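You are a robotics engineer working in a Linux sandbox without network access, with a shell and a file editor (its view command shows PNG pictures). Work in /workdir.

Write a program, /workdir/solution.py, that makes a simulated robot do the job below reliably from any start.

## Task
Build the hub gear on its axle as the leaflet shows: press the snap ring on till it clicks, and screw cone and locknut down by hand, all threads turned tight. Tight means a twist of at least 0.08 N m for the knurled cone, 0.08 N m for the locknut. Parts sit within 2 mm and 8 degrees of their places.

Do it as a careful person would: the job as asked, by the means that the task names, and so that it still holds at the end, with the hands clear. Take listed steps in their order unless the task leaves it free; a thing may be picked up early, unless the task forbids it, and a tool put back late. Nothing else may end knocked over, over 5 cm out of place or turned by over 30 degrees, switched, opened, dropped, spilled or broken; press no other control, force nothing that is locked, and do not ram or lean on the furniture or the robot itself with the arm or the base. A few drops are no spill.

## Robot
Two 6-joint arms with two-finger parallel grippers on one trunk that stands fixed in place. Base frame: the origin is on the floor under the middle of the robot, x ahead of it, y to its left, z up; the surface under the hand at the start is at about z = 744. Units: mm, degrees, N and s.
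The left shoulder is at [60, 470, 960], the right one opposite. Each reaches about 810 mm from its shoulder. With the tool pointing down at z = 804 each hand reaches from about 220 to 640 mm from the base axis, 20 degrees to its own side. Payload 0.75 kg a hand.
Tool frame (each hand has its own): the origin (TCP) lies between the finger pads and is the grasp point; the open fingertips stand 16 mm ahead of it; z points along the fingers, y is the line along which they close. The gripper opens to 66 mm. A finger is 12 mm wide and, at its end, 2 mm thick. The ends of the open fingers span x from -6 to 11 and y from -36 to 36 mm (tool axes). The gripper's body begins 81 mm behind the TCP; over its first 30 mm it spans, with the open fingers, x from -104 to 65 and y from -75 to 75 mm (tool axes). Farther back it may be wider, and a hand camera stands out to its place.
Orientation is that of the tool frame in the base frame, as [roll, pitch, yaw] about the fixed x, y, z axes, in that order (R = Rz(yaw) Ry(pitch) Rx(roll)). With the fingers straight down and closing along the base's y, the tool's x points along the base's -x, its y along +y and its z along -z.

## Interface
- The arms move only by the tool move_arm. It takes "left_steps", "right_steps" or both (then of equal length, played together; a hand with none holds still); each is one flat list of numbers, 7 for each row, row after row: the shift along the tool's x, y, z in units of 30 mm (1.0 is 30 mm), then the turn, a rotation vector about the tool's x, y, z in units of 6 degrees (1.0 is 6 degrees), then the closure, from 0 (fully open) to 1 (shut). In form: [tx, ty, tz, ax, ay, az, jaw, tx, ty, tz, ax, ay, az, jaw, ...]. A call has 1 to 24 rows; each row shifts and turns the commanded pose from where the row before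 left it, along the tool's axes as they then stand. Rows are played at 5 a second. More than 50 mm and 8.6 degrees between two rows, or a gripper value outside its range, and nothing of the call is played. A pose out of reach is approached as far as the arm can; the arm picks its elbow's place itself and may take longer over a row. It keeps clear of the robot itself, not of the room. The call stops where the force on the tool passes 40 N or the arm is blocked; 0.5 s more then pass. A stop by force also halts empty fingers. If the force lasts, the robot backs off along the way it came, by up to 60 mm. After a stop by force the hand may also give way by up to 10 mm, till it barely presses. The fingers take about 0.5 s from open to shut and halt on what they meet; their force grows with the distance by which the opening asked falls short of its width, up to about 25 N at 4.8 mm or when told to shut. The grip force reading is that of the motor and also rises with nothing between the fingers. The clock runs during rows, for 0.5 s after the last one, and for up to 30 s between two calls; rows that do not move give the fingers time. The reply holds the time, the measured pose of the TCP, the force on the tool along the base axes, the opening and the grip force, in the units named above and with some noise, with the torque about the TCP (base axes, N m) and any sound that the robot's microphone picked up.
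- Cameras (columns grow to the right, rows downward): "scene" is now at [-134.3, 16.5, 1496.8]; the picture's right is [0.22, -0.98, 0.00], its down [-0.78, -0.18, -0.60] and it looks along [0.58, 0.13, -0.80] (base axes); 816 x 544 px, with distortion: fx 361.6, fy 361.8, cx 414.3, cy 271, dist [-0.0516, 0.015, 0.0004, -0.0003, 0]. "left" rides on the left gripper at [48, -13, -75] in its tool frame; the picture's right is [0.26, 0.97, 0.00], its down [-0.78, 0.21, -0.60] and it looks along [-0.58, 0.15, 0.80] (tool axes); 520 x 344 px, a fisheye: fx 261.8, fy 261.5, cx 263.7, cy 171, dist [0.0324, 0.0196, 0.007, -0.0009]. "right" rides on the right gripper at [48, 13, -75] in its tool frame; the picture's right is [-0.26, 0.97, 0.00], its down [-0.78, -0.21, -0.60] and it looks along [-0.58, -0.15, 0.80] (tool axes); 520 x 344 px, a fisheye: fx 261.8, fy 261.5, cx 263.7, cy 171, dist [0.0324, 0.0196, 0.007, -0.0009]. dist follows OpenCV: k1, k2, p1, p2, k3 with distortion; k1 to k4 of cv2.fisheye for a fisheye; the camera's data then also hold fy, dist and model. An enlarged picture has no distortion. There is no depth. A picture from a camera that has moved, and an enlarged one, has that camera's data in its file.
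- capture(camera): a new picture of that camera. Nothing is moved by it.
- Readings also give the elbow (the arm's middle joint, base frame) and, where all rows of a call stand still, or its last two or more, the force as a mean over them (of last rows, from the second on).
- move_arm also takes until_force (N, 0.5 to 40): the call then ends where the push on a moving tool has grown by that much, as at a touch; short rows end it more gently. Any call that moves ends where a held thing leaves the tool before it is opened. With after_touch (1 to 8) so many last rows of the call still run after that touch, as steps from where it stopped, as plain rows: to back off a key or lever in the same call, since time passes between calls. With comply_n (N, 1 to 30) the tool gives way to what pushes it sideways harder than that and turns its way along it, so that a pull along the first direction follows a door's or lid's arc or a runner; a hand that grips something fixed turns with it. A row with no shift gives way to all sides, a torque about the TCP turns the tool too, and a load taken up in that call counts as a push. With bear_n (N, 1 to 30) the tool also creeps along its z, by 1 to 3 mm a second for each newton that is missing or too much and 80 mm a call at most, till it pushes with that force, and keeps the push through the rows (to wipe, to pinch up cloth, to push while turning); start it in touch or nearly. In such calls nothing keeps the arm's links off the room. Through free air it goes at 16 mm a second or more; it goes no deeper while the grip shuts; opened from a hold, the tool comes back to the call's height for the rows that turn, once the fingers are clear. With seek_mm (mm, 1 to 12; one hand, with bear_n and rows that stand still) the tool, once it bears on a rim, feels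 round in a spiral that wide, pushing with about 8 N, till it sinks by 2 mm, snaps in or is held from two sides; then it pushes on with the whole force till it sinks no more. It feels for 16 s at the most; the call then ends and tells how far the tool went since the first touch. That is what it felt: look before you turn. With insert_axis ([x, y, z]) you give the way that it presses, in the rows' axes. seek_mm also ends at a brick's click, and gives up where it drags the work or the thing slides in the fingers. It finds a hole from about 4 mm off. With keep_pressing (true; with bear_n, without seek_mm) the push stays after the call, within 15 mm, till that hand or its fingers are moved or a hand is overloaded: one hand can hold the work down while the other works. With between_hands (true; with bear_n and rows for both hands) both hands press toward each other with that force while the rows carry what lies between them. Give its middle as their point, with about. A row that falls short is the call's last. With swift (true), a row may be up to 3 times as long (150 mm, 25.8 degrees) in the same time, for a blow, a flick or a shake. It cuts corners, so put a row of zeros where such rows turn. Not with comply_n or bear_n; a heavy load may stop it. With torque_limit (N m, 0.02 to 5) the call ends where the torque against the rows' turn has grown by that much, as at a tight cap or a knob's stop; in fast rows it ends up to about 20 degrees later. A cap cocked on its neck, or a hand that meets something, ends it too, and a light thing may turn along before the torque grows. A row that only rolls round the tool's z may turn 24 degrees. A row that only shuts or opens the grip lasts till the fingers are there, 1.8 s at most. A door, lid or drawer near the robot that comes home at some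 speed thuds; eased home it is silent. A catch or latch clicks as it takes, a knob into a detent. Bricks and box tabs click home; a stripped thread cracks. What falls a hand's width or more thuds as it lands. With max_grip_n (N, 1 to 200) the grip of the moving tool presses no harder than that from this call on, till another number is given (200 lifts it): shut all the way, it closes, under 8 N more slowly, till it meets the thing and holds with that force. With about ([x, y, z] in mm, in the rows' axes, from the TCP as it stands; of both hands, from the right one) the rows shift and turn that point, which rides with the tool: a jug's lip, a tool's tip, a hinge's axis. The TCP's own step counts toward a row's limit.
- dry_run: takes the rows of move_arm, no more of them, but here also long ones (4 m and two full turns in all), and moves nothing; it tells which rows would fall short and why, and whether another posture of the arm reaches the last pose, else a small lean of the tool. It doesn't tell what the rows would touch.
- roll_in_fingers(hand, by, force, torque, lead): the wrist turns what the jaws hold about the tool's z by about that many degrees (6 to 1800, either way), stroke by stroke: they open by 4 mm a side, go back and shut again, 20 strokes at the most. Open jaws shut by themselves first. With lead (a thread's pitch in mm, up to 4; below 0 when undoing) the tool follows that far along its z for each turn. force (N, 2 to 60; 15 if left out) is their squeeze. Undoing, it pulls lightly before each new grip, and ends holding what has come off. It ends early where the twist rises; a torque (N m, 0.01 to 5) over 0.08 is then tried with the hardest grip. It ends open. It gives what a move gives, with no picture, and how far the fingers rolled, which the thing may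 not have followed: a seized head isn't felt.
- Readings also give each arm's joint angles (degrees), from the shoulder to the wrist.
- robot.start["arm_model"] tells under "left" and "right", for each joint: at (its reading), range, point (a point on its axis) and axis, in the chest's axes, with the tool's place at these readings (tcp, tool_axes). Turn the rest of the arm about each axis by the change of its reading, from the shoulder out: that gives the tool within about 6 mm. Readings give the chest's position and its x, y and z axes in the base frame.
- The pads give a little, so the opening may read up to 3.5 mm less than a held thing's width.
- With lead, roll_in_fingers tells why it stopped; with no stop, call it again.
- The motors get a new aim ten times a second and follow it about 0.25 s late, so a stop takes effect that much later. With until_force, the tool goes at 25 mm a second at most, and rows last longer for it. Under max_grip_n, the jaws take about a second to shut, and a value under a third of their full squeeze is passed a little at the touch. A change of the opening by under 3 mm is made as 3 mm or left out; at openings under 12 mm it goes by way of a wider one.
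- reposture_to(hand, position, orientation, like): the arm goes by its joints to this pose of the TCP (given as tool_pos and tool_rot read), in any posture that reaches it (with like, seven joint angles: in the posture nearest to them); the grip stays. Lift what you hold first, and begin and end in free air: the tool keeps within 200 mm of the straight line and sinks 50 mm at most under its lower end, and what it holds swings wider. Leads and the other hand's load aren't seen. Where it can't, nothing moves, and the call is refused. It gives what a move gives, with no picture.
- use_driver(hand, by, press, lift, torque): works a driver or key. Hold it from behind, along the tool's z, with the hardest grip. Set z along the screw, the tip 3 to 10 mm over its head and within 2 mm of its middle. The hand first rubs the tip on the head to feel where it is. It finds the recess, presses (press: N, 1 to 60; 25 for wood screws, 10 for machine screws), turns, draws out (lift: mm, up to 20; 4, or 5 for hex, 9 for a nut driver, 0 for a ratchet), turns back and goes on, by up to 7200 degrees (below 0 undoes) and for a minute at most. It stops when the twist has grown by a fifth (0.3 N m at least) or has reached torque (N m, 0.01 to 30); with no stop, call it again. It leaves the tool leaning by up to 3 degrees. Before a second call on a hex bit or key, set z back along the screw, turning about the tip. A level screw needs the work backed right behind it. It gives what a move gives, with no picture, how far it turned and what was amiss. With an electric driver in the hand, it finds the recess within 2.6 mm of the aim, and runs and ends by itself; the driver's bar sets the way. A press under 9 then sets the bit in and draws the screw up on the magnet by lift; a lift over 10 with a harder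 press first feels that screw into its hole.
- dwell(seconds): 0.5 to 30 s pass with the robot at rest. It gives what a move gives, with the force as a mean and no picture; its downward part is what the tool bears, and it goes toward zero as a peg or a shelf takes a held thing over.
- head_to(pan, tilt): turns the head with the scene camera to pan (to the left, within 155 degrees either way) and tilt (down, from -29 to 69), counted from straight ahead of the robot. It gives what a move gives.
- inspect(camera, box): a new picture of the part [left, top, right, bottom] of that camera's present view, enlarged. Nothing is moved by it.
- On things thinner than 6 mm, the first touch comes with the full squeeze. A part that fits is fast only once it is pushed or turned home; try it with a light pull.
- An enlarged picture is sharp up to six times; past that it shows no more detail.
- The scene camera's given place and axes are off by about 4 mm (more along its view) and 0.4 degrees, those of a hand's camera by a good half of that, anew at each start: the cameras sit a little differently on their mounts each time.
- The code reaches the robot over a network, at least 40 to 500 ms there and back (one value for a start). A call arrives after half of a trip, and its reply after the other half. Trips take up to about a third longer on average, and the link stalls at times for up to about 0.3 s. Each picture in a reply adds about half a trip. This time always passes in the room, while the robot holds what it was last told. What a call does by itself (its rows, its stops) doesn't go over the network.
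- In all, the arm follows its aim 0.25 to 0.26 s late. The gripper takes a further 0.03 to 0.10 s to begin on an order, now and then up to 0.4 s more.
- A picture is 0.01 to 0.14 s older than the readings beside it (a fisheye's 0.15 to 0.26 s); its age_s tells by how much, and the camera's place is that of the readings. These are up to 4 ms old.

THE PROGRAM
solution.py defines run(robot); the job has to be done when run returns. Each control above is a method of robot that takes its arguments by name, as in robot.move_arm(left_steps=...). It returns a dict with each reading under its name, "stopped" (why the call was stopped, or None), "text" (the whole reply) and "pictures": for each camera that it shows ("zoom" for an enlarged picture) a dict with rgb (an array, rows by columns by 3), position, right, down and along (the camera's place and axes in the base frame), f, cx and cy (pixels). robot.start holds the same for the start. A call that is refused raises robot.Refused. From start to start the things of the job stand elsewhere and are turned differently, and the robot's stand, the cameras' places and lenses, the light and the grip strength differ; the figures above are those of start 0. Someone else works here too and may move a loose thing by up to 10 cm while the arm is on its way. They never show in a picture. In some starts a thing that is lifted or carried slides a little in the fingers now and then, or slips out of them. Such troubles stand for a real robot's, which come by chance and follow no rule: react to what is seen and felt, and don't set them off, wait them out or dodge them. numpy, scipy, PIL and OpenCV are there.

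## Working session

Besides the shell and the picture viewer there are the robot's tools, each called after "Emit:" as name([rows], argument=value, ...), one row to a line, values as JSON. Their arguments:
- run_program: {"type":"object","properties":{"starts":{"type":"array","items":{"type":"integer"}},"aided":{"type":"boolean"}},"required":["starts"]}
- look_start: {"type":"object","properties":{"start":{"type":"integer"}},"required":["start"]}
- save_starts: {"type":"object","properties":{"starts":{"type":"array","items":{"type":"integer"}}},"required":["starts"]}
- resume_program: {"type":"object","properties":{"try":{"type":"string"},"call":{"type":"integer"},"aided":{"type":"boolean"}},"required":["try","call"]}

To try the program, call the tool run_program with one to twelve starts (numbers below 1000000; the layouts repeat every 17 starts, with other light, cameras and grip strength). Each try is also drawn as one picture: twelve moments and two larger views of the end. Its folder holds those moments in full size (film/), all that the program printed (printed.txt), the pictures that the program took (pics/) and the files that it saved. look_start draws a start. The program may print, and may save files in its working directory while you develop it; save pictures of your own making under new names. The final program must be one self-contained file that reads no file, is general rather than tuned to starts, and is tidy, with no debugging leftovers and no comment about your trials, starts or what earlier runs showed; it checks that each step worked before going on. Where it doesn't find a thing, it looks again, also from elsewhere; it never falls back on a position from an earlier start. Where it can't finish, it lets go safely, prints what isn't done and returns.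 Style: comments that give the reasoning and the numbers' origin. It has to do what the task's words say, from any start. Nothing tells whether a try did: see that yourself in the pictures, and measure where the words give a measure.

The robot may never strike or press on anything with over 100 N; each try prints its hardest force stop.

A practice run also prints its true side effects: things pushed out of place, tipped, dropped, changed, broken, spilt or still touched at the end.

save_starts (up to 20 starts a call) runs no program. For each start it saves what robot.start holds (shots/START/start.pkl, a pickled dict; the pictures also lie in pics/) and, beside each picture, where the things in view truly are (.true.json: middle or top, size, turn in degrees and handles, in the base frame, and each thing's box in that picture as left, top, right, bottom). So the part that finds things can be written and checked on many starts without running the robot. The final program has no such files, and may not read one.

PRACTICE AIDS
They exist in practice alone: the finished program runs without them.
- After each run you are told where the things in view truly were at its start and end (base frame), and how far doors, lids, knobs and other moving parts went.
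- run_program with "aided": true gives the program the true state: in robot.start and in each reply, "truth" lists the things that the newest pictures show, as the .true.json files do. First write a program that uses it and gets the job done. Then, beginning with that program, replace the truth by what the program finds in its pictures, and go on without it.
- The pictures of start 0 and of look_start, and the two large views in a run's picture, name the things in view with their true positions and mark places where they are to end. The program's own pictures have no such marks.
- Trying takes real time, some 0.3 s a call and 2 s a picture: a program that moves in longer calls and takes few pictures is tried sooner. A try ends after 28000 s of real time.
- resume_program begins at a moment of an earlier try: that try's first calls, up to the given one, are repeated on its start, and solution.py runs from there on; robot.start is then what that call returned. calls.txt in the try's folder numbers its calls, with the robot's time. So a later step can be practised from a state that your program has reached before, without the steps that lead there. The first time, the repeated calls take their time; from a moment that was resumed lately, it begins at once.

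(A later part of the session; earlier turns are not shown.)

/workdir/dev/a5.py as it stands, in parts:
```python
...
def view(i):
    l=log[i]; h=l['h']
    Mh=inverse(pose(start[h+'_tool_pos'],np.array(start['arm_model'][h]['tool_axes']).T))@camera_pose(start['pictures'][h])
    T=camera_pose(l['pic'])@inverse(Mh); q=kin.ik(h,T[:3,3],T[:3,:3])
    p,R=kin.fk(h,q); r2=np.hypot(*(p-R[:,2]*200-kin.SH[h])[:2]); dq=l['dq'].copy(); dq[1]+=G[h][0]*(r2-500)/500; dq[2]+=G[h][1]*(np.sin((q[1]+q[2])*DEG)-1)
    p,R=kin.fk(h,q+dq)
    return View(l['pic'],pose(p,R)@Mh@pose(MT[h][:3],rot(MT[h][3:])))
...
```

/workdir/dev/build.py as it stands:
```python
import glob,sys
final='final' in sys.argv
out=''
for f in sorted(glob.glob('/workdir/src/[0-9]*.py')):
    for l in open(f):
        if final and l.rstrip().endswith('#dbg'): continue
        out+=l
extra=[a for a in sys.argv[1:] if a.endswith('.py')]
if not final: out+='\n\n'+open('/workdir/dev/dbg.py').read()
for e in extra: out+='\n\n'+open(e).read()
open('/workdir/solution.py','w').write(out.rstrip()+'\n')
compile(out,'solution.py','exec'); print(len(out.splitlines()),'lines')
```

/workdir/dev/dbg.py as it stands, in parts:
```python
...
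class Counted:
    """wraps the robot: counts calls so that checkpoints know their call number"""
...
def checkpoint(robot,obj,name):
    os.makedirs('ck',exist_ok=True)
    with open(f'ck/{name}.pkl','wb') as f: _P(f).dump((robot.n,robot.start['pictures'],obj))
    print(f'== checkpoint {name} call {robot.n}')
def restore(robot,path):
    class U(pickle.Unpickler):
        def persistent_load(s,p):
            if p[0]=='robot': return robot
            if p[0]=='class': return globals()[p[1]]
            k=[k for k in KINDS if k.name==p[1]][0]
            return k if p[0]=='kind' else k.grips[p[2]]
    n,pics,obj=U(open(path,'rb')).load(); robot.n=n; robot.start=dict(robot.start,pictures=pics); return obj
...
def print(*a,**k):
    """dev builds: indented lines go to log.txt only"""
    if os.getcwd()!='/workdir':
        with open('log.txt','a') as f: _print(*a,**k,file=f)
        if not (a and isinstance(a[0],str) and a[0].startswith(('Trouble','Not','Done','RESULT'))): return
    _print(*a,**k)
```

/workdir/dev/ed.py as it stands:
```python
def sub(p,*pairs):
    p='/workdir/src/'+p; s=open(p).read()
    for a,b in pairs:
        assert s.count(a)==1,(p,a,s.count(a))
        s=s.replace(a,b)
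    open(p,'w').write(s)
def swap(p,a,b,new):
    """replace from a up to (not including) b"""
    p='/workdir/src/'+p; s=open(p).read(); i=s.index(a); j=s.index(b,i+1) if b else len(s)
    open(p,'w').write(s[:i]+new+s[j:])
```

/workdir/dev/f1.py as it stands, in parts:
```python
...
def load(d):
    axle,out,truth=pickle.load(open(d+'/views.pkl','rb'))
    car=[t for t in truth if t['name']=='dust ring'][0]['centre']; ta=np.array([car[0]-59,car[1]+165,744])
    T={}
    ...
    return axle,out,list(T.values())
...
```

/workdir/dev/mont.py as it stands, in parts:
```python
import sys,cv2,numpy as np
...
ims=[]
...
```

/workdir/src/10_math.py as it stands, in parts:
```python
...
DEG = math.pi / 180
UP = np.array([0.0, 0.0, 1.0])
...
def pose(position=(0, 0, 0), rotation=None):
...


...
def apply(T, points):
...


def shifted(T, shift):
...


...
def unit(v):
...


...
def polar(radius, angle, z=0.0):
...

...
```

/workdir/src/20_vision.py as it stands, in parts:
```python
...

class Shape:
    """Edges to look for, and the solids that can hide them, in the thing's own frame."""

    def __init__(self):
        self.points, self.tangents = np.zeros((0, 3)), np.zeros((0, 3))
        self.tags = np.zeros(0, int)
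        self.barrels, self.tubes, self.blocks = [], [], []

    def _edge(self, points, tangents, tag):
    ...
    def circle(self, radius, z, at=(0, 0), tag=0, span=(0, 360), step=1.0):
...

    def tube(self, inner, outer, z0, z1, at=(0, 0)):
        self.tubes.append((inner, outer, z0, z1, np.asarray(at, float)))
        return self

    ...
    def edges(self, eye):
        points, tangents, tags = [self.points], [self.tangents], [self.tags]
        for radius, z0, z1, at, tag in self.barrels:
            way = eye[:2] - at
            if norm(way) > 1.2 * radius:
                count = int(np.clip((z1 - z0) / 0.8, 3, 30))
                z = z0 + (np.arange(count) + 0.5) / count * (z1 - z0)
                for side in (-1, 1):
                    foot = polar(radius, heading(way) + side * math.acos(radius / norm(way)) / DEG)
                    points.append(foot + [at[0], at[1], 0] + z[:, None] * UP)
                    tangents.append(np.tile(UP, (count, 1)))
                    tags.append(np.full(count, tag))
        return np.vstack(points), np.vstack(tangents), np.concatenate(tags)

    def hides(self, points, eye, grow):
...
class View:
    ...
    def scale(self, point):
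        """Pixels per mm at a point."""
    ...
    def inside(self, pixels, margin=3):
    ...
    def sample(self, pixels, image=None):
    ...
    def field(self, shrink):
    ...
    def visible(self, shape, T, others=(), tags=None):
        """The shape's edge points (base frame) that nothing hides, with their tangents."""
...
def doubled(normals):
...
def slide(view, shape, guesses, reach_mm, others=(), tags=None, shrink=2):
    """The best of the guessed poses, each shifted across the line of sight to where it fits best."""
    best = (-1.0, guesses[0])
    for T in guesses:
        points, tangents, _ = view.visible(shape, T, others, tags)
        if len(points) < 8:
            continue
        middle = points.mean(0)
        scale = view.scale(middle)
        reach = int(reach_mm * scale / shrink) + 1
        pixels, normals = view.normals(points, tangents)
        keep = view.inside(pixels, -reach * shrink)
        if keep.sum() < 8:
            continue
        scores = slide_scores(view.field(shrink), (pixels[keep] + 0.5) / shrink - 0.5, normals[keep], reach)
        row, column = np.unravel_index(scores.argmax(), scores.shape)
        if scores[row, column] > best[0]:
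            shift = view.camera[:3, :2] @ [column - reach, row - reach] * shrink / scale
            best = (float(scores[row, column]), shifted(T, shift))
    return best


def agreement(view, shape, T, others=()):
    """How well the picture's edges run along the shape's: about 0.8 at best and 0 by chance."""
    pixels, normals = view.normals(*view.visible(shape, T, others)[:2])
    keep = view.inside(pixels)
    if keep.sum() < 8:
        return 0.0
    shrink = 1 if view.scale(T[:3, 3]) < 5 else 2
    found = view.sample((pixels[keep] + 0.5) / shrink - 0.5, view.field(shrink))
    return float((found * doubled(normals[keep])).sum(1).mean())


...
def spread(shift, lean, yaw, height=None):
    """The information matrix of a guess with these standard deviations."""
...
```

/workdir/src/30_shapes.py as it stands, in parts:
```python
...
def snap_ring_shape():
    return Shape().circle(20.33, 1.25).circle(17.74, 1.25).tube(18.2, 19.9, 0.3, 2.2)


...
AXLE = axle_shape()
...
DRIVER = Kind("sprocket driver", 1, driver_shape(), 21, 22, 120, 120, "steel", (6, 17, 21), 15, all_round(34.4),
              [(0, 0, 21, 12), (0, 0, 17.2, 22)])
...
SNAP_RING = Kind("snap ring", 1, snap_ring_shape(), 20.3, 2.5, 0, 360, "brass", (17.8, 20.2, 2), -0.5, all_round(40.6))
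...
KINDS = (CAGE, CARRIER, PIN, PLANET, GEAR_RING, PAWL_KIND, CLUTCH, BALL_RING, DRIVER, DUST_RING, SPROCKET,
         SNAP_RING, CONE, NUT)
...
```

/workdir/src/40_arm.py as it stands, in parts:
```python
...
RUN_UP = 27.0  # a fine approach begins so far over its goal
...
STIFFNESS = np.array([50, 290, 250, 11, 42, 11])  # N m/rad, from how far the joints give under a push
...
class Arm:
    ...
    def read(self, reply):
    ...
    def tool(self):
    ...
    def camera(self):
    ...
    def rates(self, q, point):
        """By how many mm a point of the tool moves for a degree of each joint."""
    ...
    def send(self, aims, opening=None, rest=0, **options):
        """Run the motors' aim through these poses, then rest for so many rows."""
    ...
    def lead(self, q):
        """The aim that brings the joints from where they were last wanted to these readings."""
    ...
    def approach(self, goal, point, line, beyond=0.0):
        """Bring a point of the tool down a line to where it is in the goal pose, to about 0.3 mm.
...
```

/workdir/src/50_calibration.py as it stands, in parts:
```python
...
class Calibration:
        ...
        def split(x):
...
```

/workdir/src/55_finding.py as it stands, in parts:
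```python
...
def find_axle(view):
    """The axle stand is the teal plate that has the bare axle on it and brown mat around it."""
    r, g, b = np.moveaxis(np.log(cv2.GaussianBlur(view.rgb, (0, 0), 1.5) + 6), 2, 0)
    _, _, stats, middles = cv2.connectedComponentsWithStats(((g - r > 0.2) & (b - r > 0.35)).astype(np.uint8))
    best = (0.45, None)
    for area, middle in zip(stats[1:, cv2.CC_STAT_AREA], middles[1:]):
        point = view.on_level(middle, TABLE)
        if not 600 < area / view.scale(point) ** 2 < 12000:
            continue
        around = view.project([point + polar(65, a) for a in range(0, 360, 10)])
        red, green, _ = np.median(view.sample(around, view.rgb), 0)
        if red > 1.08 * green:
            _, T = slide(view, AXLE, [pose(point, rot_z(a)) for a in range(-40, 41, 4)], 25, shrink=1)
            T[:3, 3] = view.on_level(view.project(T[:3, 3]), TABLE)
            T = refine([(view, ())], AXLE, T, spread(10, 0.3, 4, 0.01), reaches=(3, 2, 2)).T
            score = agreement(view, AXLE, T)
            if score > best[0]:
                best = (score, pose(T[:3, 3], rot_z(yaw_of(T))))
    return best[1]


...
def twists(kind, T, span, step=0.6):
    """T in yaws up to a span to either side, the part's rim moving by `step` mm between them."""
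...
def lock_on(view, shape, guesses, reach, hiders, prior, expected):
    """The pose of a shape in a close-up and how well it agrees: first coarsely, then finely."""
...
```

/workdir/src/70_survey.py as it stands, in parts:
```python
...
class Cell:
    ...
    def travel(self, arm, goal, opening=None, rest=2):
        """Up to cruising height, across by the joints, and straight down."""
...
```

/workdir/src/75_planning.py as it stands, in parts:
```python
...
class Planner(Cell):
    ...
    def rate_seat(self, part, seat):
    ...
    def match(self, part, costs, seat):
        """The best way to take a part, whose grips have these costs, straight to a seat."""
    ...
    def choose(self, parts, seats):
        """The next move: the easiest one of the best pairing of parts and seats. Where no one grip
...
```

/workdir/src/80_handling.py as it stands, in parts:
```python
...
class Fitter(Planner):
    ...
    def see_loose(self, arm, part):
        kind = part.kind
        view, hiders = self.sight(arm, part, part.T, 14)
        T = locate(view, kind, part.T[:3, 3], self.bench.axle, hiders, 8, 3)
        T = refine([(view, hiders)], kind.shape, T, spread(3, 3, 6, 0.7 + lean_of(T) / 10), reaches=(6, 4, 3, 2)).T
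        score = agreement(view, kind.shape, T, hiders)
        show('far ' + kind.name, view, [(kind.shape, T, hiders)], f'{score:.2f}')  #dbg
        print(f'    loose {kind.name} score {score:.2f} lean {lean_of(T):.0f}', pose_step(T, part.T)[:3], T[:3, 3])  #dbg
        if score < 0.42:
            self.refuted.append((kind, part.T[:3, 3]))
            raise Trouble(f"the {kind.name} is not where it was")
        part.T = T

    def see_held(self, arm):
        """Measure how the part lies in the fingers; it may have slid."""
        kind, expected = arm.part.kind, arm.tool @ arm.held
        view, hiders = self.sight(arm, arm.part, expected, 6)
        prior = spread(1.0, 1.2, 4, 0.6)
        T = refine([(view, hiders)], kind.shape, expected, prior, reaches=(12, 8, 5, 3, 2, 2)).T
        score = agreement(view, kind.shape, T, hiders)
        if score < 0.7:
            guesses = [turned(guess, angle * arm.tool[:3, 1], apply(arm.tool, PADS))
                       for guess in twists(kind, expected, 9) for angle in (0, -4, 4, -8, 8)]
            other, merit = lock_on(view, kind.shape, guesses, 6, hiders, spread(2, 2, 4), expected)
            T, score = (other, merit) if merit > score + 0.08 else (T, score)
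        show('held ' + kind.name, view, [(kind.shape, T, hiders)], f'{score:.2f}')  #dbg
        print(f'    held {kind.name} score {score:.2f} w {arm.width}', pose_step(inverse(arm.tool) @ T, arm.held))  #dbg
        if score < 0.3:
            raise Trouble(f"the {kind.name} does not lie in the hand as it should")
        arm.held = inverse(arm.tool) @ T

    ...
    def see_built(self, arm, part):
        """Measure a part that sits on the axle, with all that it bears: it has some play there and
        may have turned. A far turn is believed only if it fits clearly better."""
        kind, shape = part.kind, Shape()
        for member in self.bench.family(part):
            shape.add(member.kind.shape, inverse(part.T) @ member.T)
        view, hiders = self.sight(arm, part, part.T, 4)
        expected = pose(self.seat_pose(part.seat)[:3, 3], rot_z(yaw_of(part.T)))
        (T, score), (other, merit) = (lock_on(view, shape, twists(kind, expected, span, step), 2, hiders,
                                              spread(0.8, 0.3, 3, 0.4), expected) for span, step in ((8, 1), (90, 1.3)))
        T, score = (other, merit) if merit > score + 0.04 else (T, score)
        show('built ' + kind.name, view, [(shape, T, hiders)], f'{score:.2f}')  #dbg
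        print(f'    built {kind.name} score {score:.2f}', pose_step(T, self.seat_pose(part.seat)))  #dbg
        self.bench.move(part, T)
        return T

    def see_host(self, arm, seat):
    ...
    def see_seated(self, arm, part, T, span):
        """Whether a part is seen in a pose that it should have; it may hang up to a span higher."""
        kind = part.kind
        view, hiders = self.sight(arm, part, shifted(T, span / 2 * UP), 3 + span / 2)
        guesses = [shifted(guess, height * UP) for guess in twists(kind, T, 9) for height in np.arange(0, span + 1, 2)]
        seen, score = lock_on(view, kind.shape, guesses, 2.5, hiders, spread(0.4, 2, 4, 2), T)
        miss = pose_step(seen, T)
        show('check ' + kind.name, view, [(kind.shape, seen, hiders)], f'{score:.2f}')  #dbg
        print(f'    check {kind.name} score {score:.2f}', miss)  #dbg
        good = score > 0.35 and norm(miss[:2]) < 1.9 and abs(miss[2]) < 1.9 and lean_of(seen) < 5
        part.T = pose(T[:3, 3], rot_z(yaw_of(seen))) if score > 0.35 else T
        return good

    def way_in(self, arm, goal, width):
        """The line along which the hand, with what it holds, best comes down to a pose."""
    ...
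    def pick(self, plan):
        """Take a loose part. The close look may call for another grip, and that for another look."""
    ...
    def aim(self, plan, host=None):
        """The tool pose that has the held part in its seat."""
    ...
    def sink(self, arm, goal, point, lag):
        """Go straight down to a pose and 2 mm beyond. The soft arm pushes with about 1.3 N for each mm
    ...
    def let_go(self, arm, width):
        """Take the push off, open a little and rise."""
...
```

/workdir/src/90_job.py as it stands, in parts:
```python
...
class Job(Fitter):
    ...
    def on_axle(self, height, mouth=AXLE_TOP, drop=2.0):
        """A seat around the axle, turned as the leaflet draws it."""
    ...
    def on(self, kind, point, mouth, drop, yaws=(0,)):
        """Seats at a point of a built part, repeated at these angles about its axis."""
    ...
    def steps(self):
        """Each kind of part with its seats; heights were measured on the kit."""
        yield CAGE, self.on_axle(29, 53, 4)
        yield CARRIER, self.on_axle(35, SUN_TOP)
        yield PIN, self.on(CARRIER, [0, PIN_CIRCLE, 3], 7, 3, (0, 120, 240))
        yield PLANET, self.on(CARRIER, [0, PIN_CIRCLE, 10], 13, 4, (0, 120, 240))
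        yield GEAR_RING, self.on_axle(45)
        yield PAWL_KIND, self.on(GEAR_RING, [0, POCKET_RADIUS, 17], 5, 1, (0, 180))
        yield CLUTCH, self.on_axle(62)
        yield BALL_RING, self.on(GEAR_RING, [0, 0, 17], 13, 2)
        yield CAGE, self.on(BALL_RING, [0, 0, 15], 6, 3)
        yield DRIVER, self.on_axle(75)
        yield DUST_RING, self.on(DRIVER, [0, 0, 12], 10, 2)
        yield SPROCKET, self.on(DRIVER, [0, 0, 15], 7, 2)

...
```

View /tmp/m.png

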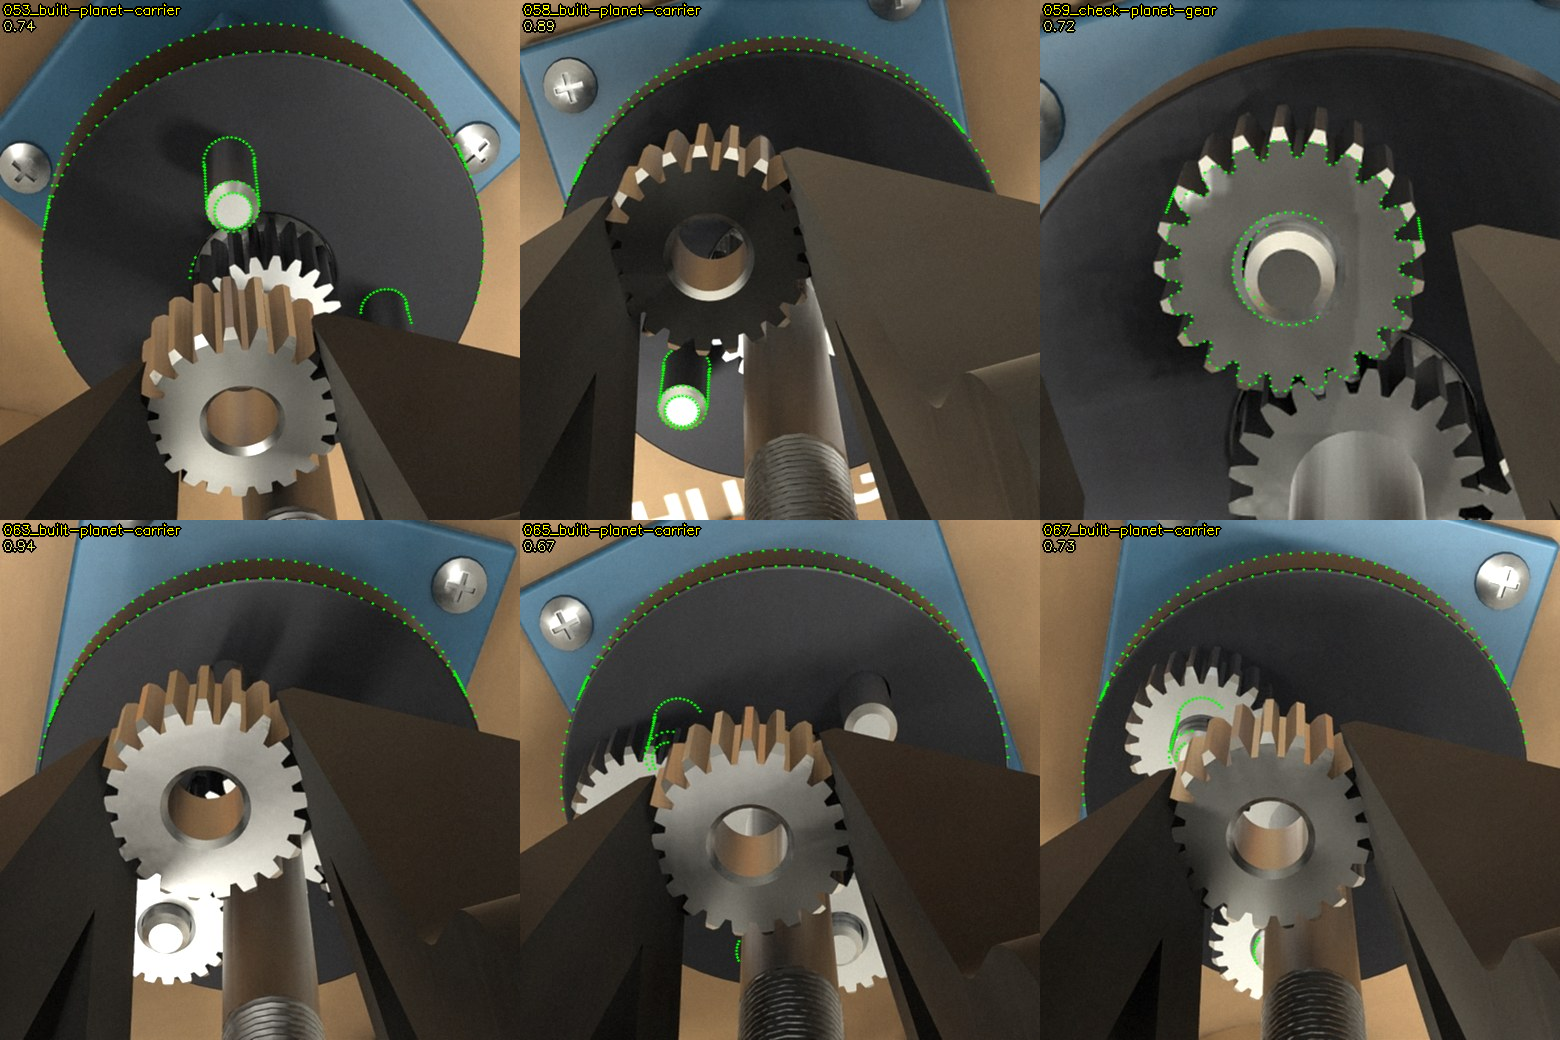

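```bash
cd /workdir; grep checkpoint runs/035_start26/log.txt | tail -2; grep checkpoint runs/035_start29/log.txt | tail -1; tail -30 runs/035_start26/log.txt | cut -c1-170
cat > dev/x40.py <<'E'
def shove(arm,q,point,force,rest=2):
    give=arm.rates(q,point).T@force/1000/DEG**2/STIFFNESS
    arm.send([arm.lead(q+give)],rest=rest)
def extra(arm):
    t=arm.reply['text']
    return {k:v for k,v in arm.reply.items() if not k.startswith(('left','right','chest','head','text','pictures','time')) and v}
def run(robot):
    robot=Counted(robot); job=restore(robot,'/workdir/runs/035_start26/ck/17.pkl')
    try:
        part=[p for p in job.bench.parts if p.kind is SNAP_RING][0]
        seat,=job.on(DRIVER,[0,0,18],4,0)
        job.rate_seat(part,seat)
        plan=job.pick(job.choose([part],[seat]))
        arm=plan.arm
        job.travel(arm,shifted(job.aim(plan),(seat.mouth+RUN_UP)*UP))
        job.plan=plan
        checkpoint(robot,job,'a')
        job.see_held(arm); host=job.see_host(arm,seat)
        goal,point=job.aim(plan,host),arm.held[:3,3]
        entry=shifted(goal,(seat.mouth+1)*UP)
        arm.approach(entry,point,job.way_in(arm,entry,arm.width),0.0)
        above=job.sink(arm,goal,point,4.5)
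        print('above',above,arm.reply['text'])
        q=arm.q
        for f in (4,7,10,13,16,19,22,25):
            shove(arm,q,point,-f*UP)
            print(f,apply(arm.tool,point)-apply(goal,point),arm.reply[arm.side+'_ft_force'],arm.width,extra(arm))
            if f in (4,13,25):
                try: job.see_held(arm)
                except Trouble as t: print(t)
        part.T=arm.tool@arm.held
        job.let_go(arm,plan.grip[1])
        job.see_seated(arm,part,host@seat.local,6)
        checkpoint(robot,job,'b')
    except Trouble as t: print('Trouble',t)
E
python3 dev/build.py dev/x40.py
```

```text
== checkpoint 16 call 725
== checkpoint 17 call 821
== checkpoint 17 call 792
    approach [1.  1.  0.2] [-0.1 -0.5  0.5] [ 0.3  0.3 -0. ] [1.2 0.4 2. ] elbow 71 [0.   0.14 1.  ]
    sink 4:0.0 -0:4.0 [1.17 1.24]
    attempt 1: above 5.5 lift 2.0 mouth 7
    held three-lug sprocket score 0.86 w 55.5 [ 0.15 -0.   -0.27  0.02  4.89  0.21]
    built sprocket driver score 0.77 [ 0.59 -0.02  0.12  0.18 -0.1  -1.34]
    approach [-0.2 -0.4  0.1] [-0.6  0.3  0.5] [ 0.4  0.4 -0.5] [1.  0.2 2. ] elbow 78 [0.03 0.14 1.  ]
    sink 4:0.0 -0:4.2 [2.4  2.12]
    attempt 2: above 5.7 lift 2.0 mouth 7
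    held three-lug sprocket score 0.87 w 55.5 [ 0.12 -0.   -0.22  0.09  4.06  0.18]
    built sprocket driver score 0.76 [ 1.12 -0.11 -0.13  0.11 -0.4  -0.68]
    approach [-0.1  1.3 -0.2] [ 0.4 -0.8 -0. ] [-0.4  0.3  0.2] [1.5 1.  2.8] elbow 84 [0.05 0.14 1.  ]
    sink 5:0.0 0:3.7 [1.01 2.4 ]
    attempt 3: above 6.0 lift 2.0 mouth 7
    held three-lug sprocket score 0.84 w 55.5 [ 0.08 -0.01 -0.12  0.03  3.04  0.13]
    built sprocket driver score 0.77 [ 0.71 -0.11  0.02 -0.08 -0.46 -0.31]
    approach [-0.4  0.8 -0.8] [ 1.  -0.   0.4] [-0.  -0.   0.1] [0.5 0.5 2.3] elbow 87 [0.07 0.14 1.  ]
    sink 4:0.0 -0:3.9 -2:5.7 [1.43 0.78]
    attempt 4: above 5.7 lift 2.0 mouth 7
    held three-lug sprocket score 0.80 w 55.5 [ 0.1   0.02 -0.29 -0.3   3.12  0.07]
    built sprocket driver score 0.77 [ 0.86  0.05  0.11 -0.   -0.28 -2.8 ]
    approach [ 0.2 -0.2 -0.6] [-0.   0.3  0.4] [-0.1 -0.3  0.5] [0.4 0.4 2.2] elbow 90 [0.09 0.14 1.  ]
    sink 4:0.0 -0:4.3 -2:5.3 [1.77 2.07]
    attempt 5: above 5.3 lift 2.0 mouth 7
    held three-lug sprocket score 0.77 w 55.5 [ 0.09 -0.   -0.32  0.21  5.16  0.11]
    built sprocket driver score 0.77 [ 0.74 -0.14  0.08 -0.01 -0.24 -2.37]
    approach [ 0.1 -1.7 -0.6] [-0.2 -0.5 -0.6] [0.  0.3 0.4] [-0.7  0.7  1. ] elbow 96 [0.12 0.14 1.  ]
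    sink 3:0.0 -1:-0.3 [-0.76 -0.71]
    attempt 6: above 0.2 lift 2.0 mouth 7
    check three-lug sprocket score 0.92 [-1.13 -0.91  1.84 -0.   -0.22 -0.13]
== checkpoint 17 call 821
1949 lines
```

Emit:
resume_program(try="035_start26", call=821)

```text
start 26: the program ran to its end; ended at 1078 s after 0 calls; force stops 0; side effects: none; picture: runs/036_start26/film.png
truly, at the start (base frame, mm): ball cage middle [385.0, 38.0, 753.0], turned -90.0 degrees; ball cage middle [385.0, -25.0, 753.0], turned -90.0 degrees; planet carrier middle [460.0, -12.0, 753.0], turned -90.0 degrees; planet pin middle [413.0, -161.0, 754.0], turned 153.0 degrees; planet gear middle [333.0, -64.0, 749.0], turned -104.0 degrees; planet pin middle [438.0, -180.0, 754.0], turned -46.0 degrees; planet gear middle [333.0, -152.0, 751.0], turned -98.0 degrees; planet pin middle [446.0, 41.0, 754.0], turned 59.0 degrees; planet gear middle [322.0, -198.0, 753.0], turned -90.0 degrees; gear ring middle [545.0, -27.0, 755.0], turned 96.0 degrees; pawl middle [332.0, -282.0, 750.0], turned -100.0 degrees; pawl middle [524.0, -210.0, 750.0], turned 126.0 degrees; bronze clutch middle [385.0, -88.0, 754.0], turned -90.0 degrees; ball ring middle [580.0, -109.0, 753.0], turned -1.0 degrees; sprocket driver middle [447.0, -250.0, 756.0], turned -93.0 degrees; dust ring middle [542.0, -295.0, 753.0], turned -90.0 degrees
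truly, at the end (base frame, mm): ball cage middle [482.0, -130.0, 825.0], turned -97.0 degrees; ball cage middle [482.0, -130.0, 776.0], turned -134.0 degrees; planet carrier middle [482.0, -130.0, 784.0], turned -106.0 degrees; planet pin middle [498.0, -134.0, 792.0], turned -31.0 degrees; planet gear middle [478.0, -114.0, 794.0], turned -103.0 degrees; planet pin middle [470.0, -141.0, 792.0], turned -107.0 degrees; planet gear middle [470.0, -141.0, 794.0], turned 145.0 degrees; planet gear middle [494.0, -118.0, 794.0], turned 62.0 degrees; gear ring middle [483.0, -130.0, 800.0], turned 89.0 degrees; pawl middle [500.0, -130.0, 812.0], turned -91.0 degrees; bronze clutch middle [482.0, -130.0, 812.0], turned -90.0 degrees; ball ring middle [482.0, -130.0, 815.0], turned 5.0 degrees; sprocket driver middle [482.0, -130.0, 831.0], turned 148.0 degrees; dust ring middle [482.0, -130.0, 833.0], turned 10.0 degrees; three-lug sprocket middle [482.0, -131.0, 836.0], turned -93.0 degrees; snap ring middle [385.0, -290.0, 755.0], turned -90.0 degrees
Trouble no hand can take the snap ring to its place
```

```bash
cd /workdir; cat runs/036_start26/log.txt; sed -i 's/job.on(DRIVER,\[0,0,18\],4,0)/job.on(DRIVER,[0,0,18],4,3)/' dev/x40.py; python3 dev/build.py dev/x40.py
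```

```text
  choose snap ring direct inf pick 3.0 seat inf
Trouble no hand can take the snap ring to its place
1949 lines
```

Emit:
resume_program(try="035_start26", call=821)

```text
start 26: the program ran to its end; ended at 1129 s after 43 calls; force stops 0; side effects: none; picture: runs/037_start26/film.png
truly, at the start (base frame, mm): ball cage middle [385.0, 38.0, 753.0], turned -90.0 degrees; ball cage middle [385.0, -25.0, 753.0], turned -90.0 degrees; planet carrier middle [460.0, -12.0, 753.0], turned -90.0 degrees; planet pin middle [413.0, -161.0, 754.0], turned 153.0 degrees; planet gear middle [333.0, -64.0, 749.0], turned -104.0 degrees; planet pin middle [438.0, -180.0, 754.0], turned -46.0 degrees; planet gear middle [333.0, -152.0, 751.0], turned -98.0 degrees; planet pin middle [446.0, 41.0, 754.0], turned 59.0 degrees; planet gear middle [322.0, -198.0, 753.0], turned -90.0 degrees; gear ring middle [545.0, -27.0, 755.0], turned 96.0 degrees; pawl middle [332.0, -282.0, 750.0], turned -100.0 degrees; pawl middle [524.0, -210.0, 750.0], turned 126.0 degrees; bronze clutch middle [385.0, -88.0, 754.0], turned -90.0 degrees; ball ring middle [580.0, -109.0, 753.0], turned -1.0 degrees; sprocket driver middle [447.0, -250.0, 756.0], turned -93.0 degrees; dust ring middle [542.0, -295.0, 753.0], turned -90.0 degrees
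truly, at the end (base frame, mm): planet carrier middle [482.0, -130.0, 784.0], turned -106.0 degrees; gear ring middle [482.0, -130.0, 800.0], turned 89.0 degrees; ball ring middle [482.0, -130.0, 815.0], turned 5.0 degrees; sprocket driver middle [482.0, -130.0, 831.0], turned 148.0 degrees; dust ring middle [482.0, -130.0, 833.0], turned 10.0 degrees; three-lug sprocket middle [482.0, -130.0, 836.0], turned -92.0 degrees; snap ring middle [485.0, -128.0, 842.0], turned 179.0 degrees; knurled cone middle [377.0, -137.0, 751.0], turned -66.0 degrees; locknut middle [368.0, -234.0, 748.0], turned -76.0 degrees; leaflet middle [767.0, -150.0, 873.0], turned -93.0 degrees; fifteen-tooth cog middle [408.0, -402.0, 761.0], turned -90.0 degrees; twenty-one-tooth cog middle [520.0, -414.0, 761.0], turned -90.0 degrees; cassette spacer middle [324.0, -393.0, 755.0], turned -90.0 degrees; cassette spacer middle [324.0, -462.0, 755.0], turned -90.0 degrees; fourteen-tooth cog middle [412.0, -497.0, 761.0], turned -90.0 degrees; nineteen-tooth cog middle [585.0, -510.0, 761.0], turned -90.0 degrees
```

```bash
cd /workdir; cat runs/037_start26/log.txt; d=runs/037_start26/dbg; ls $d; python3 dev/mont.py /tmp/m.png 4 400 $d/*
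```

```text
  choose snap ring direct 6.1 pick 3.0 seat 2.9
    loose snap ring score 0.94 lean 0 [0.31 0.08 1.27] [ 384.68 -289.97  756.09]
  pick snap ring right cost 5.8 b 6 tilt -4 turn 0 lift 3.0
    approach [1.2 0.7 0.3] [-0.2 -0.2  0.8] [-0.3  0.4 -0.2] [ 0.3 -0.2 -0.5] elbow 111 [0.22 0.14 1.  ]
    shut: short -0.5 width 40.0 of 40.6 [-0.68  0.14 -1.19  0.09 -0.01  0.02]
    held snap ring score 0.82 w 40.0 [ 0.55 -0.36 -0.43  0.08 -0.41  0.03]
== checkpoint a call 834
    held snap ring score 0.85 w 40.0 [ 0.06 -0.05 -0.12 -0.62  0.46 -0.06]
    built sprocket driver score 0.79 [-0.74 -1.    0.44 -0.33  0.17 -2.27]
    approach [-2.6  0.2 -4.8] [-1.1  0.4 -2.2] [-0.6 -0.2  0.3] [ 1.2 -0.4  2. ] elbow 61 [-0.02  0.14  1.  ]
    sink 7:0.0 3:3.0 1:4.3 [2.61 1.78]
above 5.390195606221823 time_s: 1109.5
left_tool_pos: [301.5, 434.1, 1013.3]
left_tool_rot: [179.5, 1.6, 178.5]
left_ft_force: [-0.2, 0.3, 0.3]
left_torque: [-0.01, 0.0, 0.01]
left_gripper_width: 65.9
left_finger_force: 0.1
left_joint angles: [9.1, -22.1, 0.0, 121.2, -0.8, 79.4, 7.7]
left_elbow: [3.1, 479.0, 1259.9]
right_tool_pos: [484.6, -131.5, 853.9]
right_tool_rot: [-179.5, -1.8, 90.5]
right_ft_force: [1.2, 1.0, 6.5]
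right_torque: [-0.07, 0.2, -0.02]
right_gripper_width: 40.0
right_finger_force: 32.1
right_joint angles: [37.9, 44.1, 0.0, 61.4, 1.8, 73.7, 126.8]
right_elbow: [258.0, -314.9, 1133.8]
right joints allow a turn about the tool's z of: [40.0, -300.0]
chest position: [-0.2, -0.1, 959.9]
chest axes: [[1.0, 0.0, 0.0001], [0.0, 1.0, 0.0], [-0.0001, 0.0, 1.0]]
head pan, tilt: [-10.9, 50.8]
4 [2.54 1.51 4.25] [-0.5, 0.0, 7.1] 40.0 {}
    held snap ring score 0.88 w 40.0 [-0.08  0.06 -0.58  2.22 -0.32  0.43]
7 [2.44 1.51 4.15] [1.3, 1.3, 8.3] 40.0 {}
10 [2.43 1.41 4.15] [0.5, 1.5, 10.6] 40.0 {}
13 [2.56 1.29 3.68] [-0.1, 0.9, 12.7] 40.0 {}
    held snap ring score 0.88 w 40.0 [ 0.06  0.02 -0.24  1.11  0.12  0.43]
16 [2.75 1.27 3.66] [-0.5, 0.8, 15.4] 40.0 {}
19 [2.88 1.21 3.52] [2.6, 4.2, 19.1] 40.0 {}
22 [2.89 1.17 3.3 ] [2.7, 4.7, 21.7] 40.0 {}
25 [2.91 1.16 3.29] [0.2, 2.1, 23.2] 40.0 {}
    held snap ring score 0.87 w 40.0 [ 0.04  0.01 -0.31  0.73  0.36  0.41]
    check snap ring score 0.74 [ 1.06 -0.02  0.01 -1.47 -3.06 -0.02]
== checkpoint b call 864
001_far-snap-ring.jpg
002_held-snap-ring.jpg
003_held-snap-ring.jpg
004_built-sprocket-driver.jpg
005_held-snap-ring.jpg
006_held-snap-ring.jpg
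007_held-snap-ring.jpg
008_check-snap-ring.jpg
```

View /tmp/m.png

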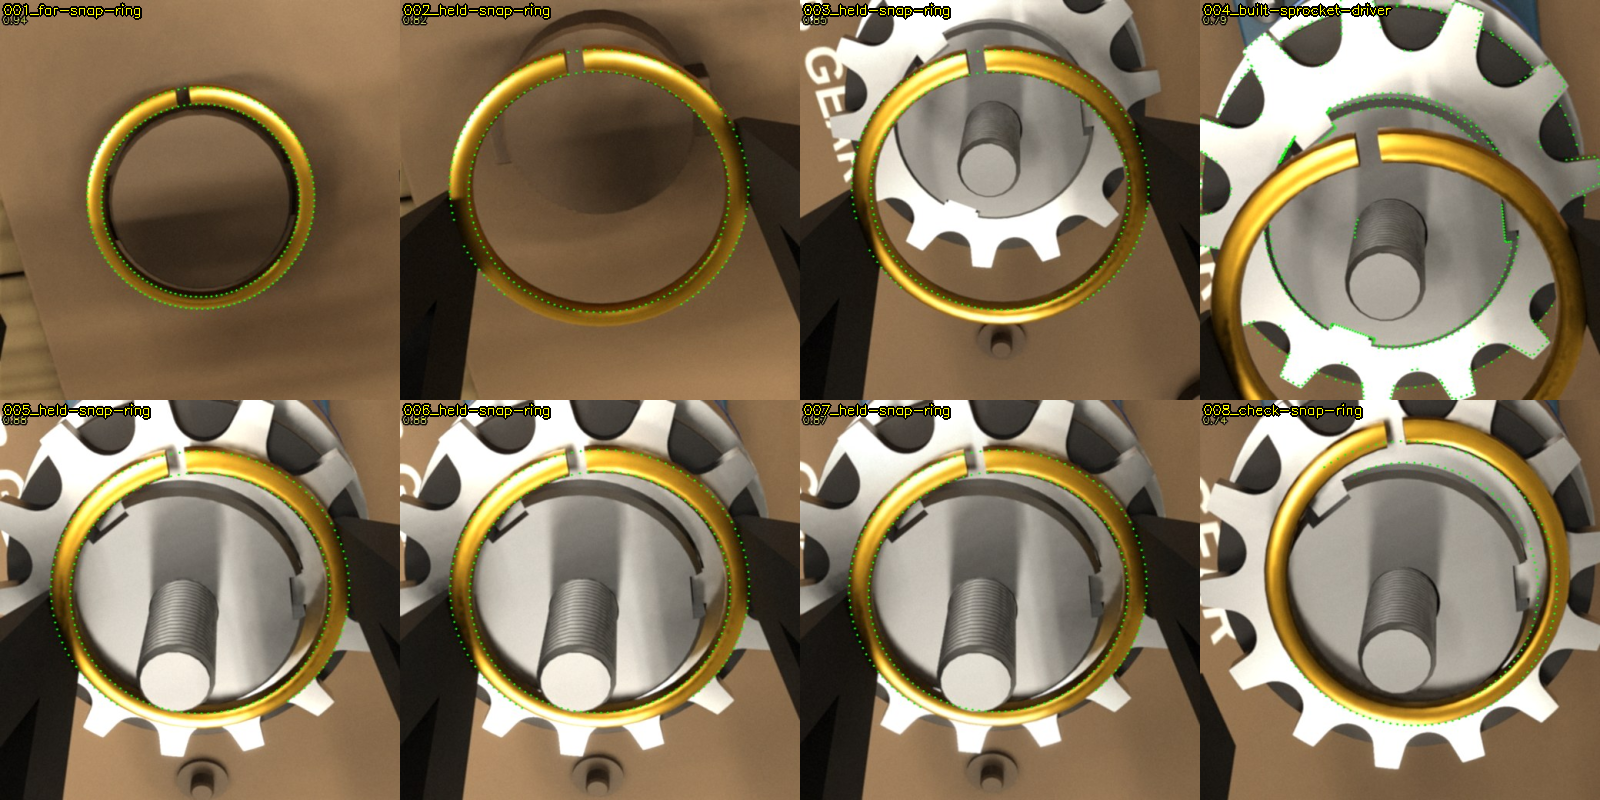

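```bash
cd /workdir; cat > /tmp/bias.py <<'E'
import re,glob,numpy as np,collections
seat={'ball cage':6,'planet carrier':4,'planet pin':4,'planet gear':4,'bronze clutch':4,'sprocket driver':4,'dust ring':8,'three-lug sprocket':9.5,'snap ring':9.7,'knurled cone':4,'locknut':4}
num=r'[-+]?\d+\.?\d*(?:e[-+]?\d+)?'
D=collections.defaultdict(list);H=collections.defaultdict(list);C=collections.defaultdict(list)
for f in sorted(glob.glob('runs/035*/log.txt')):
    t=open(f).read().split('\n'); az=None; first=False
    for l in t:
        if l.startswith('right ['):
            az=float(re.findall(num,l.split('] [')[1])[2])
        m=re.match(r'\s+loose (.*) score (\S+) lean (\d+) \[(.*)\] \[(.*)\]',l)
        if m and int(m[3])<3 and float(m[2])>.45:
            z=float(m[5].split()[2])-az; s=seat.get(m[1],0)
            D[m[1]].append(round(min((z,z-s),key=abs),1))
        if 'shut:' in l: first=True
        m=re.match(r'\s+held (.*) score (\S+) w \S+ \[(.*)\]',l)
        if m and first: H[m[1]].append(round(-float(m[3].split()[2]),1)); first=False
        m=re.match(r'\s+check (.*) score (\S+) \[(.*)\]',l)
        if m: C[m[1]].append(round(float(m[3].split()[2]),1))
for k in D: print(k,'\n  loose',D[k],'\n  held(up)',H[k],'\n  check',C[k])
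E
python3 /tmp/bias.py; grep -h "^right\|^left" runs/035*/log.txt | cut -c1-220
```

```text
ball cage 
  loose [-0.9, -0.8, -0.4, -1.0, -0.6, -0.2] 
  held(up) [0.2, 0.0, -0.1, 0.2, 0.1, -0.1] 
  check [-0.5, 0.8, -0.9, -0.5, -0.2, 0.6]
planet carrier 
  loose [-0.7, -0.6, -0.4, -0.9] 
  held(up) [0.3, 0.1, -0.7, 0.5] 
  check [-0.8, -1.6, -0.7, -1.9]
planet pin 
  loose [0.2, 0.4, -0.0, 0.2, 0.4, 0.6, -0.1, -0.2, 0.2, 0.7, 0.5, 0.2] 
  held(up) [0.6, -0.2, 0.2, -0.3, -0.2, -0.3, -0.2, 0.1, -0.1, -0.2, -0.2, -0.9] 
  check [1.3, 1.1, 1.3, 0.8, 1.0, 1.0, 0.9, 0.9, 0.7, 1.8, 1.3, 1.2]
planet gear 
  loose [0.8, 0.2, -0.0, 0.1, 0.1, -0.0, -0.1, -0.6, -0.0, -0.1, 0.9, 0.2, 0.6] 
  held(up) [-0.6, -0.6, -0.1, -0.1, -0.1, -0.4, -0.2, -0.6, 0.1, -0.7, -0.3, -0.1, -0.0, -0.6] 
  check [1.5, 1.4, 0.5, 0.9, 1.3, 0.9, 1.4, 1.1, 1.2, 1.2, 0.8]
gear ring 
  loose [0.3, 0.5, 0.1, -0.0] 
  held(up) [-0.6, -0.8, -0.1] 
  check [-0.5, -0.4]
pawl 
  loose [0.6, -0.2, -0.1] 
  held(up) [-1.0, -0.8, -0.3, -0.8] 
  check [0.6, 0.4, 0.5, 0.2]
bronze clutch 
  loose [-0.4, -0.4] 
  held(up) [-0.0, 0.4] 
  check [-0.8, -0.6]
ball ring 
  loose [0.7, 0.3] 
  held(up) [-0.2, -0.1] 
  check [0.1, 0.5]
dust ring 
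  loose [0.2, -0.5] 
  held(up) [0.1, 0.0] 
  check [-0.6, -0.6]
three-lug sprocket 
  loose [2.1, 1.4] 
  held(up) [0.1, -5.3] 
  check [1.8, 2.0]
sprocket driver 
  loose [-0.5] 
  held(up) [-0.3, 0.3] 
  check [0.4, 0.0]
left [ 0.19  0.16  0.19 -0.86  0.51 -1.27 -0.38  0.07 -0.15 -1.03  0.52 -0.92  0.07 -0.01 -0.09] [ 478.77 -132.69  744.53] 2.4797010030093176
right [-0.68 -1.08  0.79  1.81 -0.8  -4.41  0.02  0.54 -0.13 -1.07 -2.05  4.59  0.28 -0.   -0.01] [ 480.9  -130.35  745.18] 3.0305173904392415
left [ 1.03  0.28  0.62 -2.58 -2.93 -0.85 -0.28 -0.19 -0.13 -1.14  3.57 -0.17  0.06  0.17  0.21] [ 442.37 -133.59  743.46] 2.333914302100766
right [-0.8  -0.51  0.57 -0.66  0.64  1.62  0.08 -0.03  0.08 -1.97  1.58  5.43  0.15 -0.09 -0.05] [ 434.53 -137.72  744.76] 3.013567083380261
left_tool_pos: [290.2, 437.0, 1014.4]
left_tool_rot: [177.2, -1.4, 177.7]
left_ft_force: [-0.4, -0.5, -0.4]
left_torque: [-0.02, -0.07, 0.04]
left_gripper_width: 65.9
left_finger_force: 0.1
left_joint angles: [10.4, -22.1, 0.0, 121.0, -2.6, 83.0, 8.3]
left_elbow: [2.9, 480.1, 1259.9]
left [-0.57 -0.16  0.26  0.05 -2.25  3.24 -0.06  0.12 -0.12  2.52  0.34  0.97  0.21  0.19  0.09] [483.48 -85.41 744.56] 2.2851322005756174
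right [-0.91 -0.36  0.41  1.36 -0.32 -1.32  0.05 -0.18 -0.12 -0.58  1.67 -0.98  0.04  0.03 -0.06] [486.2  -82.75 745.4 ] 2.881119319121833
left [ 0.46  0.1  -0.52 -2.64  1.78  4.02 -0.36  0.48 -0.19 -1.43  0.84  1.34  0.1  -0.21 -0.21] [ 472.78 -135.96  744.64] 3.341876938505834
right [-0.73 -1.14  0.87  2.32 -0.2  -3.25  0.35  0.03 -0.16 -1.07 -0.49  1.92  0.13 -0.01  0.06] [ 479.98 -129.54  746.51] 3.3709739009215856
```

```bash
cd /workdir; df -h . | tail -1; du -sh runs; ls runs/037_start26/pics | head; python3 - <<'E'
import json,glob,collections
Z=collections.defaultdict(list)
for f in glob.glob('shots/*/pics/*.true.json')+glob.glob('shots/*/*.true.json'):
    d=json.load(open(f))
    for t in (d if isinstance(d,list) else d.get('things',[])):
        if 'middle' in t: Z[t.get('name',t.get('what'))].append((t['middle'][2],tuple(t.get('size',()))))
for k,v in Z.items():
    if 'cog' in k or 'cass' in k: continue
    print(k,collections.Counter(v).most_common(3))
E
cat >> dev/dbg.py <<'E'
def dump(tag,arm,view,kind,T,hiders,truez=None):
    """keeps what is needed to redo a fit offline"""
    def nm(s):
        if s is AXLE: return 'axle'
        for k in KINDS:
            if k.shape is s: return k.name
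        return ('fingers',arm.width+1.3*(arm.part is not None))
    with open('fits.pkl','ab') as f:
        pickle.dump(dict(tag=tag,n=arm.robot.n,side=arm.side,camera=view.camera,f=view.f,centre=view.centre,kind=kind.name,T=T,hiders=[(nm(s),P,g) for s,P,g in hiders],truez=truez,tool=arm.tool,width=arm.width),f)
E
python3 - <<'E'
exec(open('/workdir/dev/ed.py').read())
sub('20_vision.py',
("self.barrels, self.tubes, self.blocks = [], [], []","self.barrels, self.wires, self.tubes, self.blocks = [], [], [], []"),
('''    def tube(self, inner''','''    def wire(self, radius, thickness, z):
        """A ring of round wire, whose two contours likewise depend on the view."""
        self.wires.append((radius, thickness, z))
        return self

    def tube(self, inner'''),
('''        return np.vstack(points), np.vstack(tangents), np.concatenate(tags)
''','''        for radius, thickness, z in self.wires:
            core = np.array([polar(radius, a, z) for a in range(0, 360, 3)])
            along = unit(np.cross(UP, core))
            for side in (-0.5, 0.5):
                points.append(core + side * thickness * unit(np.cross(along, eye - core)))
                tangents.append(along)
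                tags.append(np.zeros(len(core), int))
        return np.vstack(points), np.vstack(tangents), np.concatenate(tags)
'''),
('''    """The best of the guessed poses, each shifted across the line of sight to where it fits best."""
    best = (-1.0, guesses[0])''','''    """The best of the guessed poses, each shifted across the line of sight to where it fits best.
    The edges' evidence is summed, or a pose would win merely by hiding those that do not fit."""
    best = (-np.inf, guesses[0])'''),
('''        if scores[row, column] > best[0]:
            shift = view.camera[:3, :2] @ [column - reach, row - reach] * shrink / scale
            best = (float(scores[row, column]), shifted(T, shift))
    return best
''','''        total = (scores[row, column] - CHANCE) * keep.sum()
        if total > best[0]:
            best = (total, shifted(T, view.camera[:3, :2] @ [column - reach, row - reach] * shrink / scale))
    return best[1]
'''),
('''def agreement(view, shape, T, others=()):
    """How well the picture's edges run along the shape's: about 0.8 at best and 0 by chance."""
    pixels, normals = view.normals(*view.visible(shape, T, others)[:2])
    keep = view.inside(pixels)
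    if keep.sum() < 8:
        return 0.0
    shrink = 1 if view.scale(T[:3, 3]) < 5 else 2
    found = view.sample((pixels[keep] + 0.5) / shrink - 0.5, view.field(shrink))
    return float((found * doubled(normals[keep])).sum(1).mean())
''','''def matches(view, shape, T, others=()):
    """For each edge point in view, how well an edge of the picture runs along it, from -1 to 1."""
    pixels, normals = view.normals(*view.visible(shape, T, others)[:2])
    keep = view.inside(pixels)
    if keep.sum() < 8:
        return np.zeros(1)
    shrink = 1 if view.scale(T[:3, 3]) < 5 else 2
    found = view.sample((pixels[keep] + 0.5) / shrink - 0.5, view.field(shrink))
    return (found * doubled(normals[keep])).sum(1)


def agreement(view, shape, T, others=()):
    """About 0.8 for a right pose."""
    return float(matches(view, shape, T, others).mean())


def evidence(view, shape, T, others=()):
    return float((matches(view, shape, T, others) - CHANCE).sum())
'''),
('''class Shape:''','''CHANCE = 0.25  # how well a wrong pose's edges match at best, on average


class Shape:'''))
import re,glob
for f in glob.glob('/workdir/src/*.py'):
    s=open(f).read(); t=s.replace('_, T = slide(','T = slide(')
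    if t!=s: open(f,'w').write(t)
sub('30_shapes.py',("return Shape().circle(20.33, 1.25).circle(17.74, 1.25).tube(18.2, 19.9, 0.3, 2.2)","return Shape().wire(19.05, 2.55, 1.25).tube(18.2, 19.9, 0.4, 2.1)"))
sub('80_handling.py',
('''        (T, score), (other, merit) = (lock_on(view, shape, twists(kind, expected, span, step), 2, hiders,
                                              spread(0.8, 0.3, 3, 0.4), expected) for span, step in ((8, 1), (90, 1.3)))
        T, score = (other, merit) if merit > score + 0.04 else (T, score)
''','''        (T, score), (other, merit) = (lock_on(view, shape, twists(kind, expected, span, step), 2, hiders,
                                              spread(0.8, 0.3, 3, 0.4), expected) for span, step in ((8, 1), (90, 1.3)))
        if evidence(view, shape, other, hiders) > evidence(view, shape, T, hiders) + 20:
            T, score = other, merit
        dump('built', arm, view, kind, T, hiders, expected[2, 3])  #dbg
'''),
('''        if score < 0.42:''','''        dump('loose', arm, view, kind, T, hiders, self.bench.axle[2, 3])  #dbg
        if score < 0.42:'''),
('''        if score < 0.3:
''','''        dump('held', arm, view, kind, T, hiders, expected[2, 3])  #dbg
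        if score < 0.3:
'''),
('''        good = score > 0.35''','''        dump('check', arm, view, kind, seen, hiders, T[2, 3])  #dbg
        good = score > 0.35'''))
sub('90_job.py',("[0, 0, 15], 6, 3)","[0, 0, 16], 5, 3)"),("self.on_axle(75)","self.on_axle(76)"))
E
grep -n "slide(" src/*.py | cut -c1-140; ls runs/037_start26/; head -3 runs/037_start26/calls.txt | cut -c1-200
```

```text
/dev/vda        252G  4.1G   78G   5% /
2.5G	runs
881_zoom.json
881_zoom.png
884_zoom.json
884_zoom.png
893_zoom.json
893_zoom.png
896_zoom.json
896_zoom.png
898_zoom.json
898_zoom.png
src/20_vision.py:204:def slide(view, shape, guesses, reach_mm, others=(), tags=None, shrink=2):
src/50_calibration.py:58:        T = slide(view, shape, guesses, 8, shrink=3)
src/50_calibration.py:78:        T = slide(view, AXLE, guesses, doubt, tags=[PLATE], shrink=3)
src/55_finding.py:48:            T = slide(view, AXLE, [pose(point, rot_z(a)) for a in range(-40, 41, 4)], 25, shrink=1)
src/55_finding.py:96:    T = slide(view, shape, guesses, reach, hiders, shrink=max(2, round(view.scale(expected[:3, 3]) / 4)))
src/55_finding.py:137:        T = slide(view, kind.shape, yawed(kind, [rest], 2.5), doubt, hiders, shrink=shrink)
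src/55_finding.py:138:        T = slide(view, kind.shape, twists(kind, T, 1.3 / kind.radius / DEG), 1.5, hiders, shrink=shrink)
src/70_survey.py:126:        T = slide(view, AXLE, [bench.axle], 25, standing[1:], shrink=1)
calls.txt
ck
dbg
film
film.png
log.txt
pics
printed.txt
solution.py
1 2.1 s reposture_to
2 3.7 s reposture_to
3 5.1 s head_to
```

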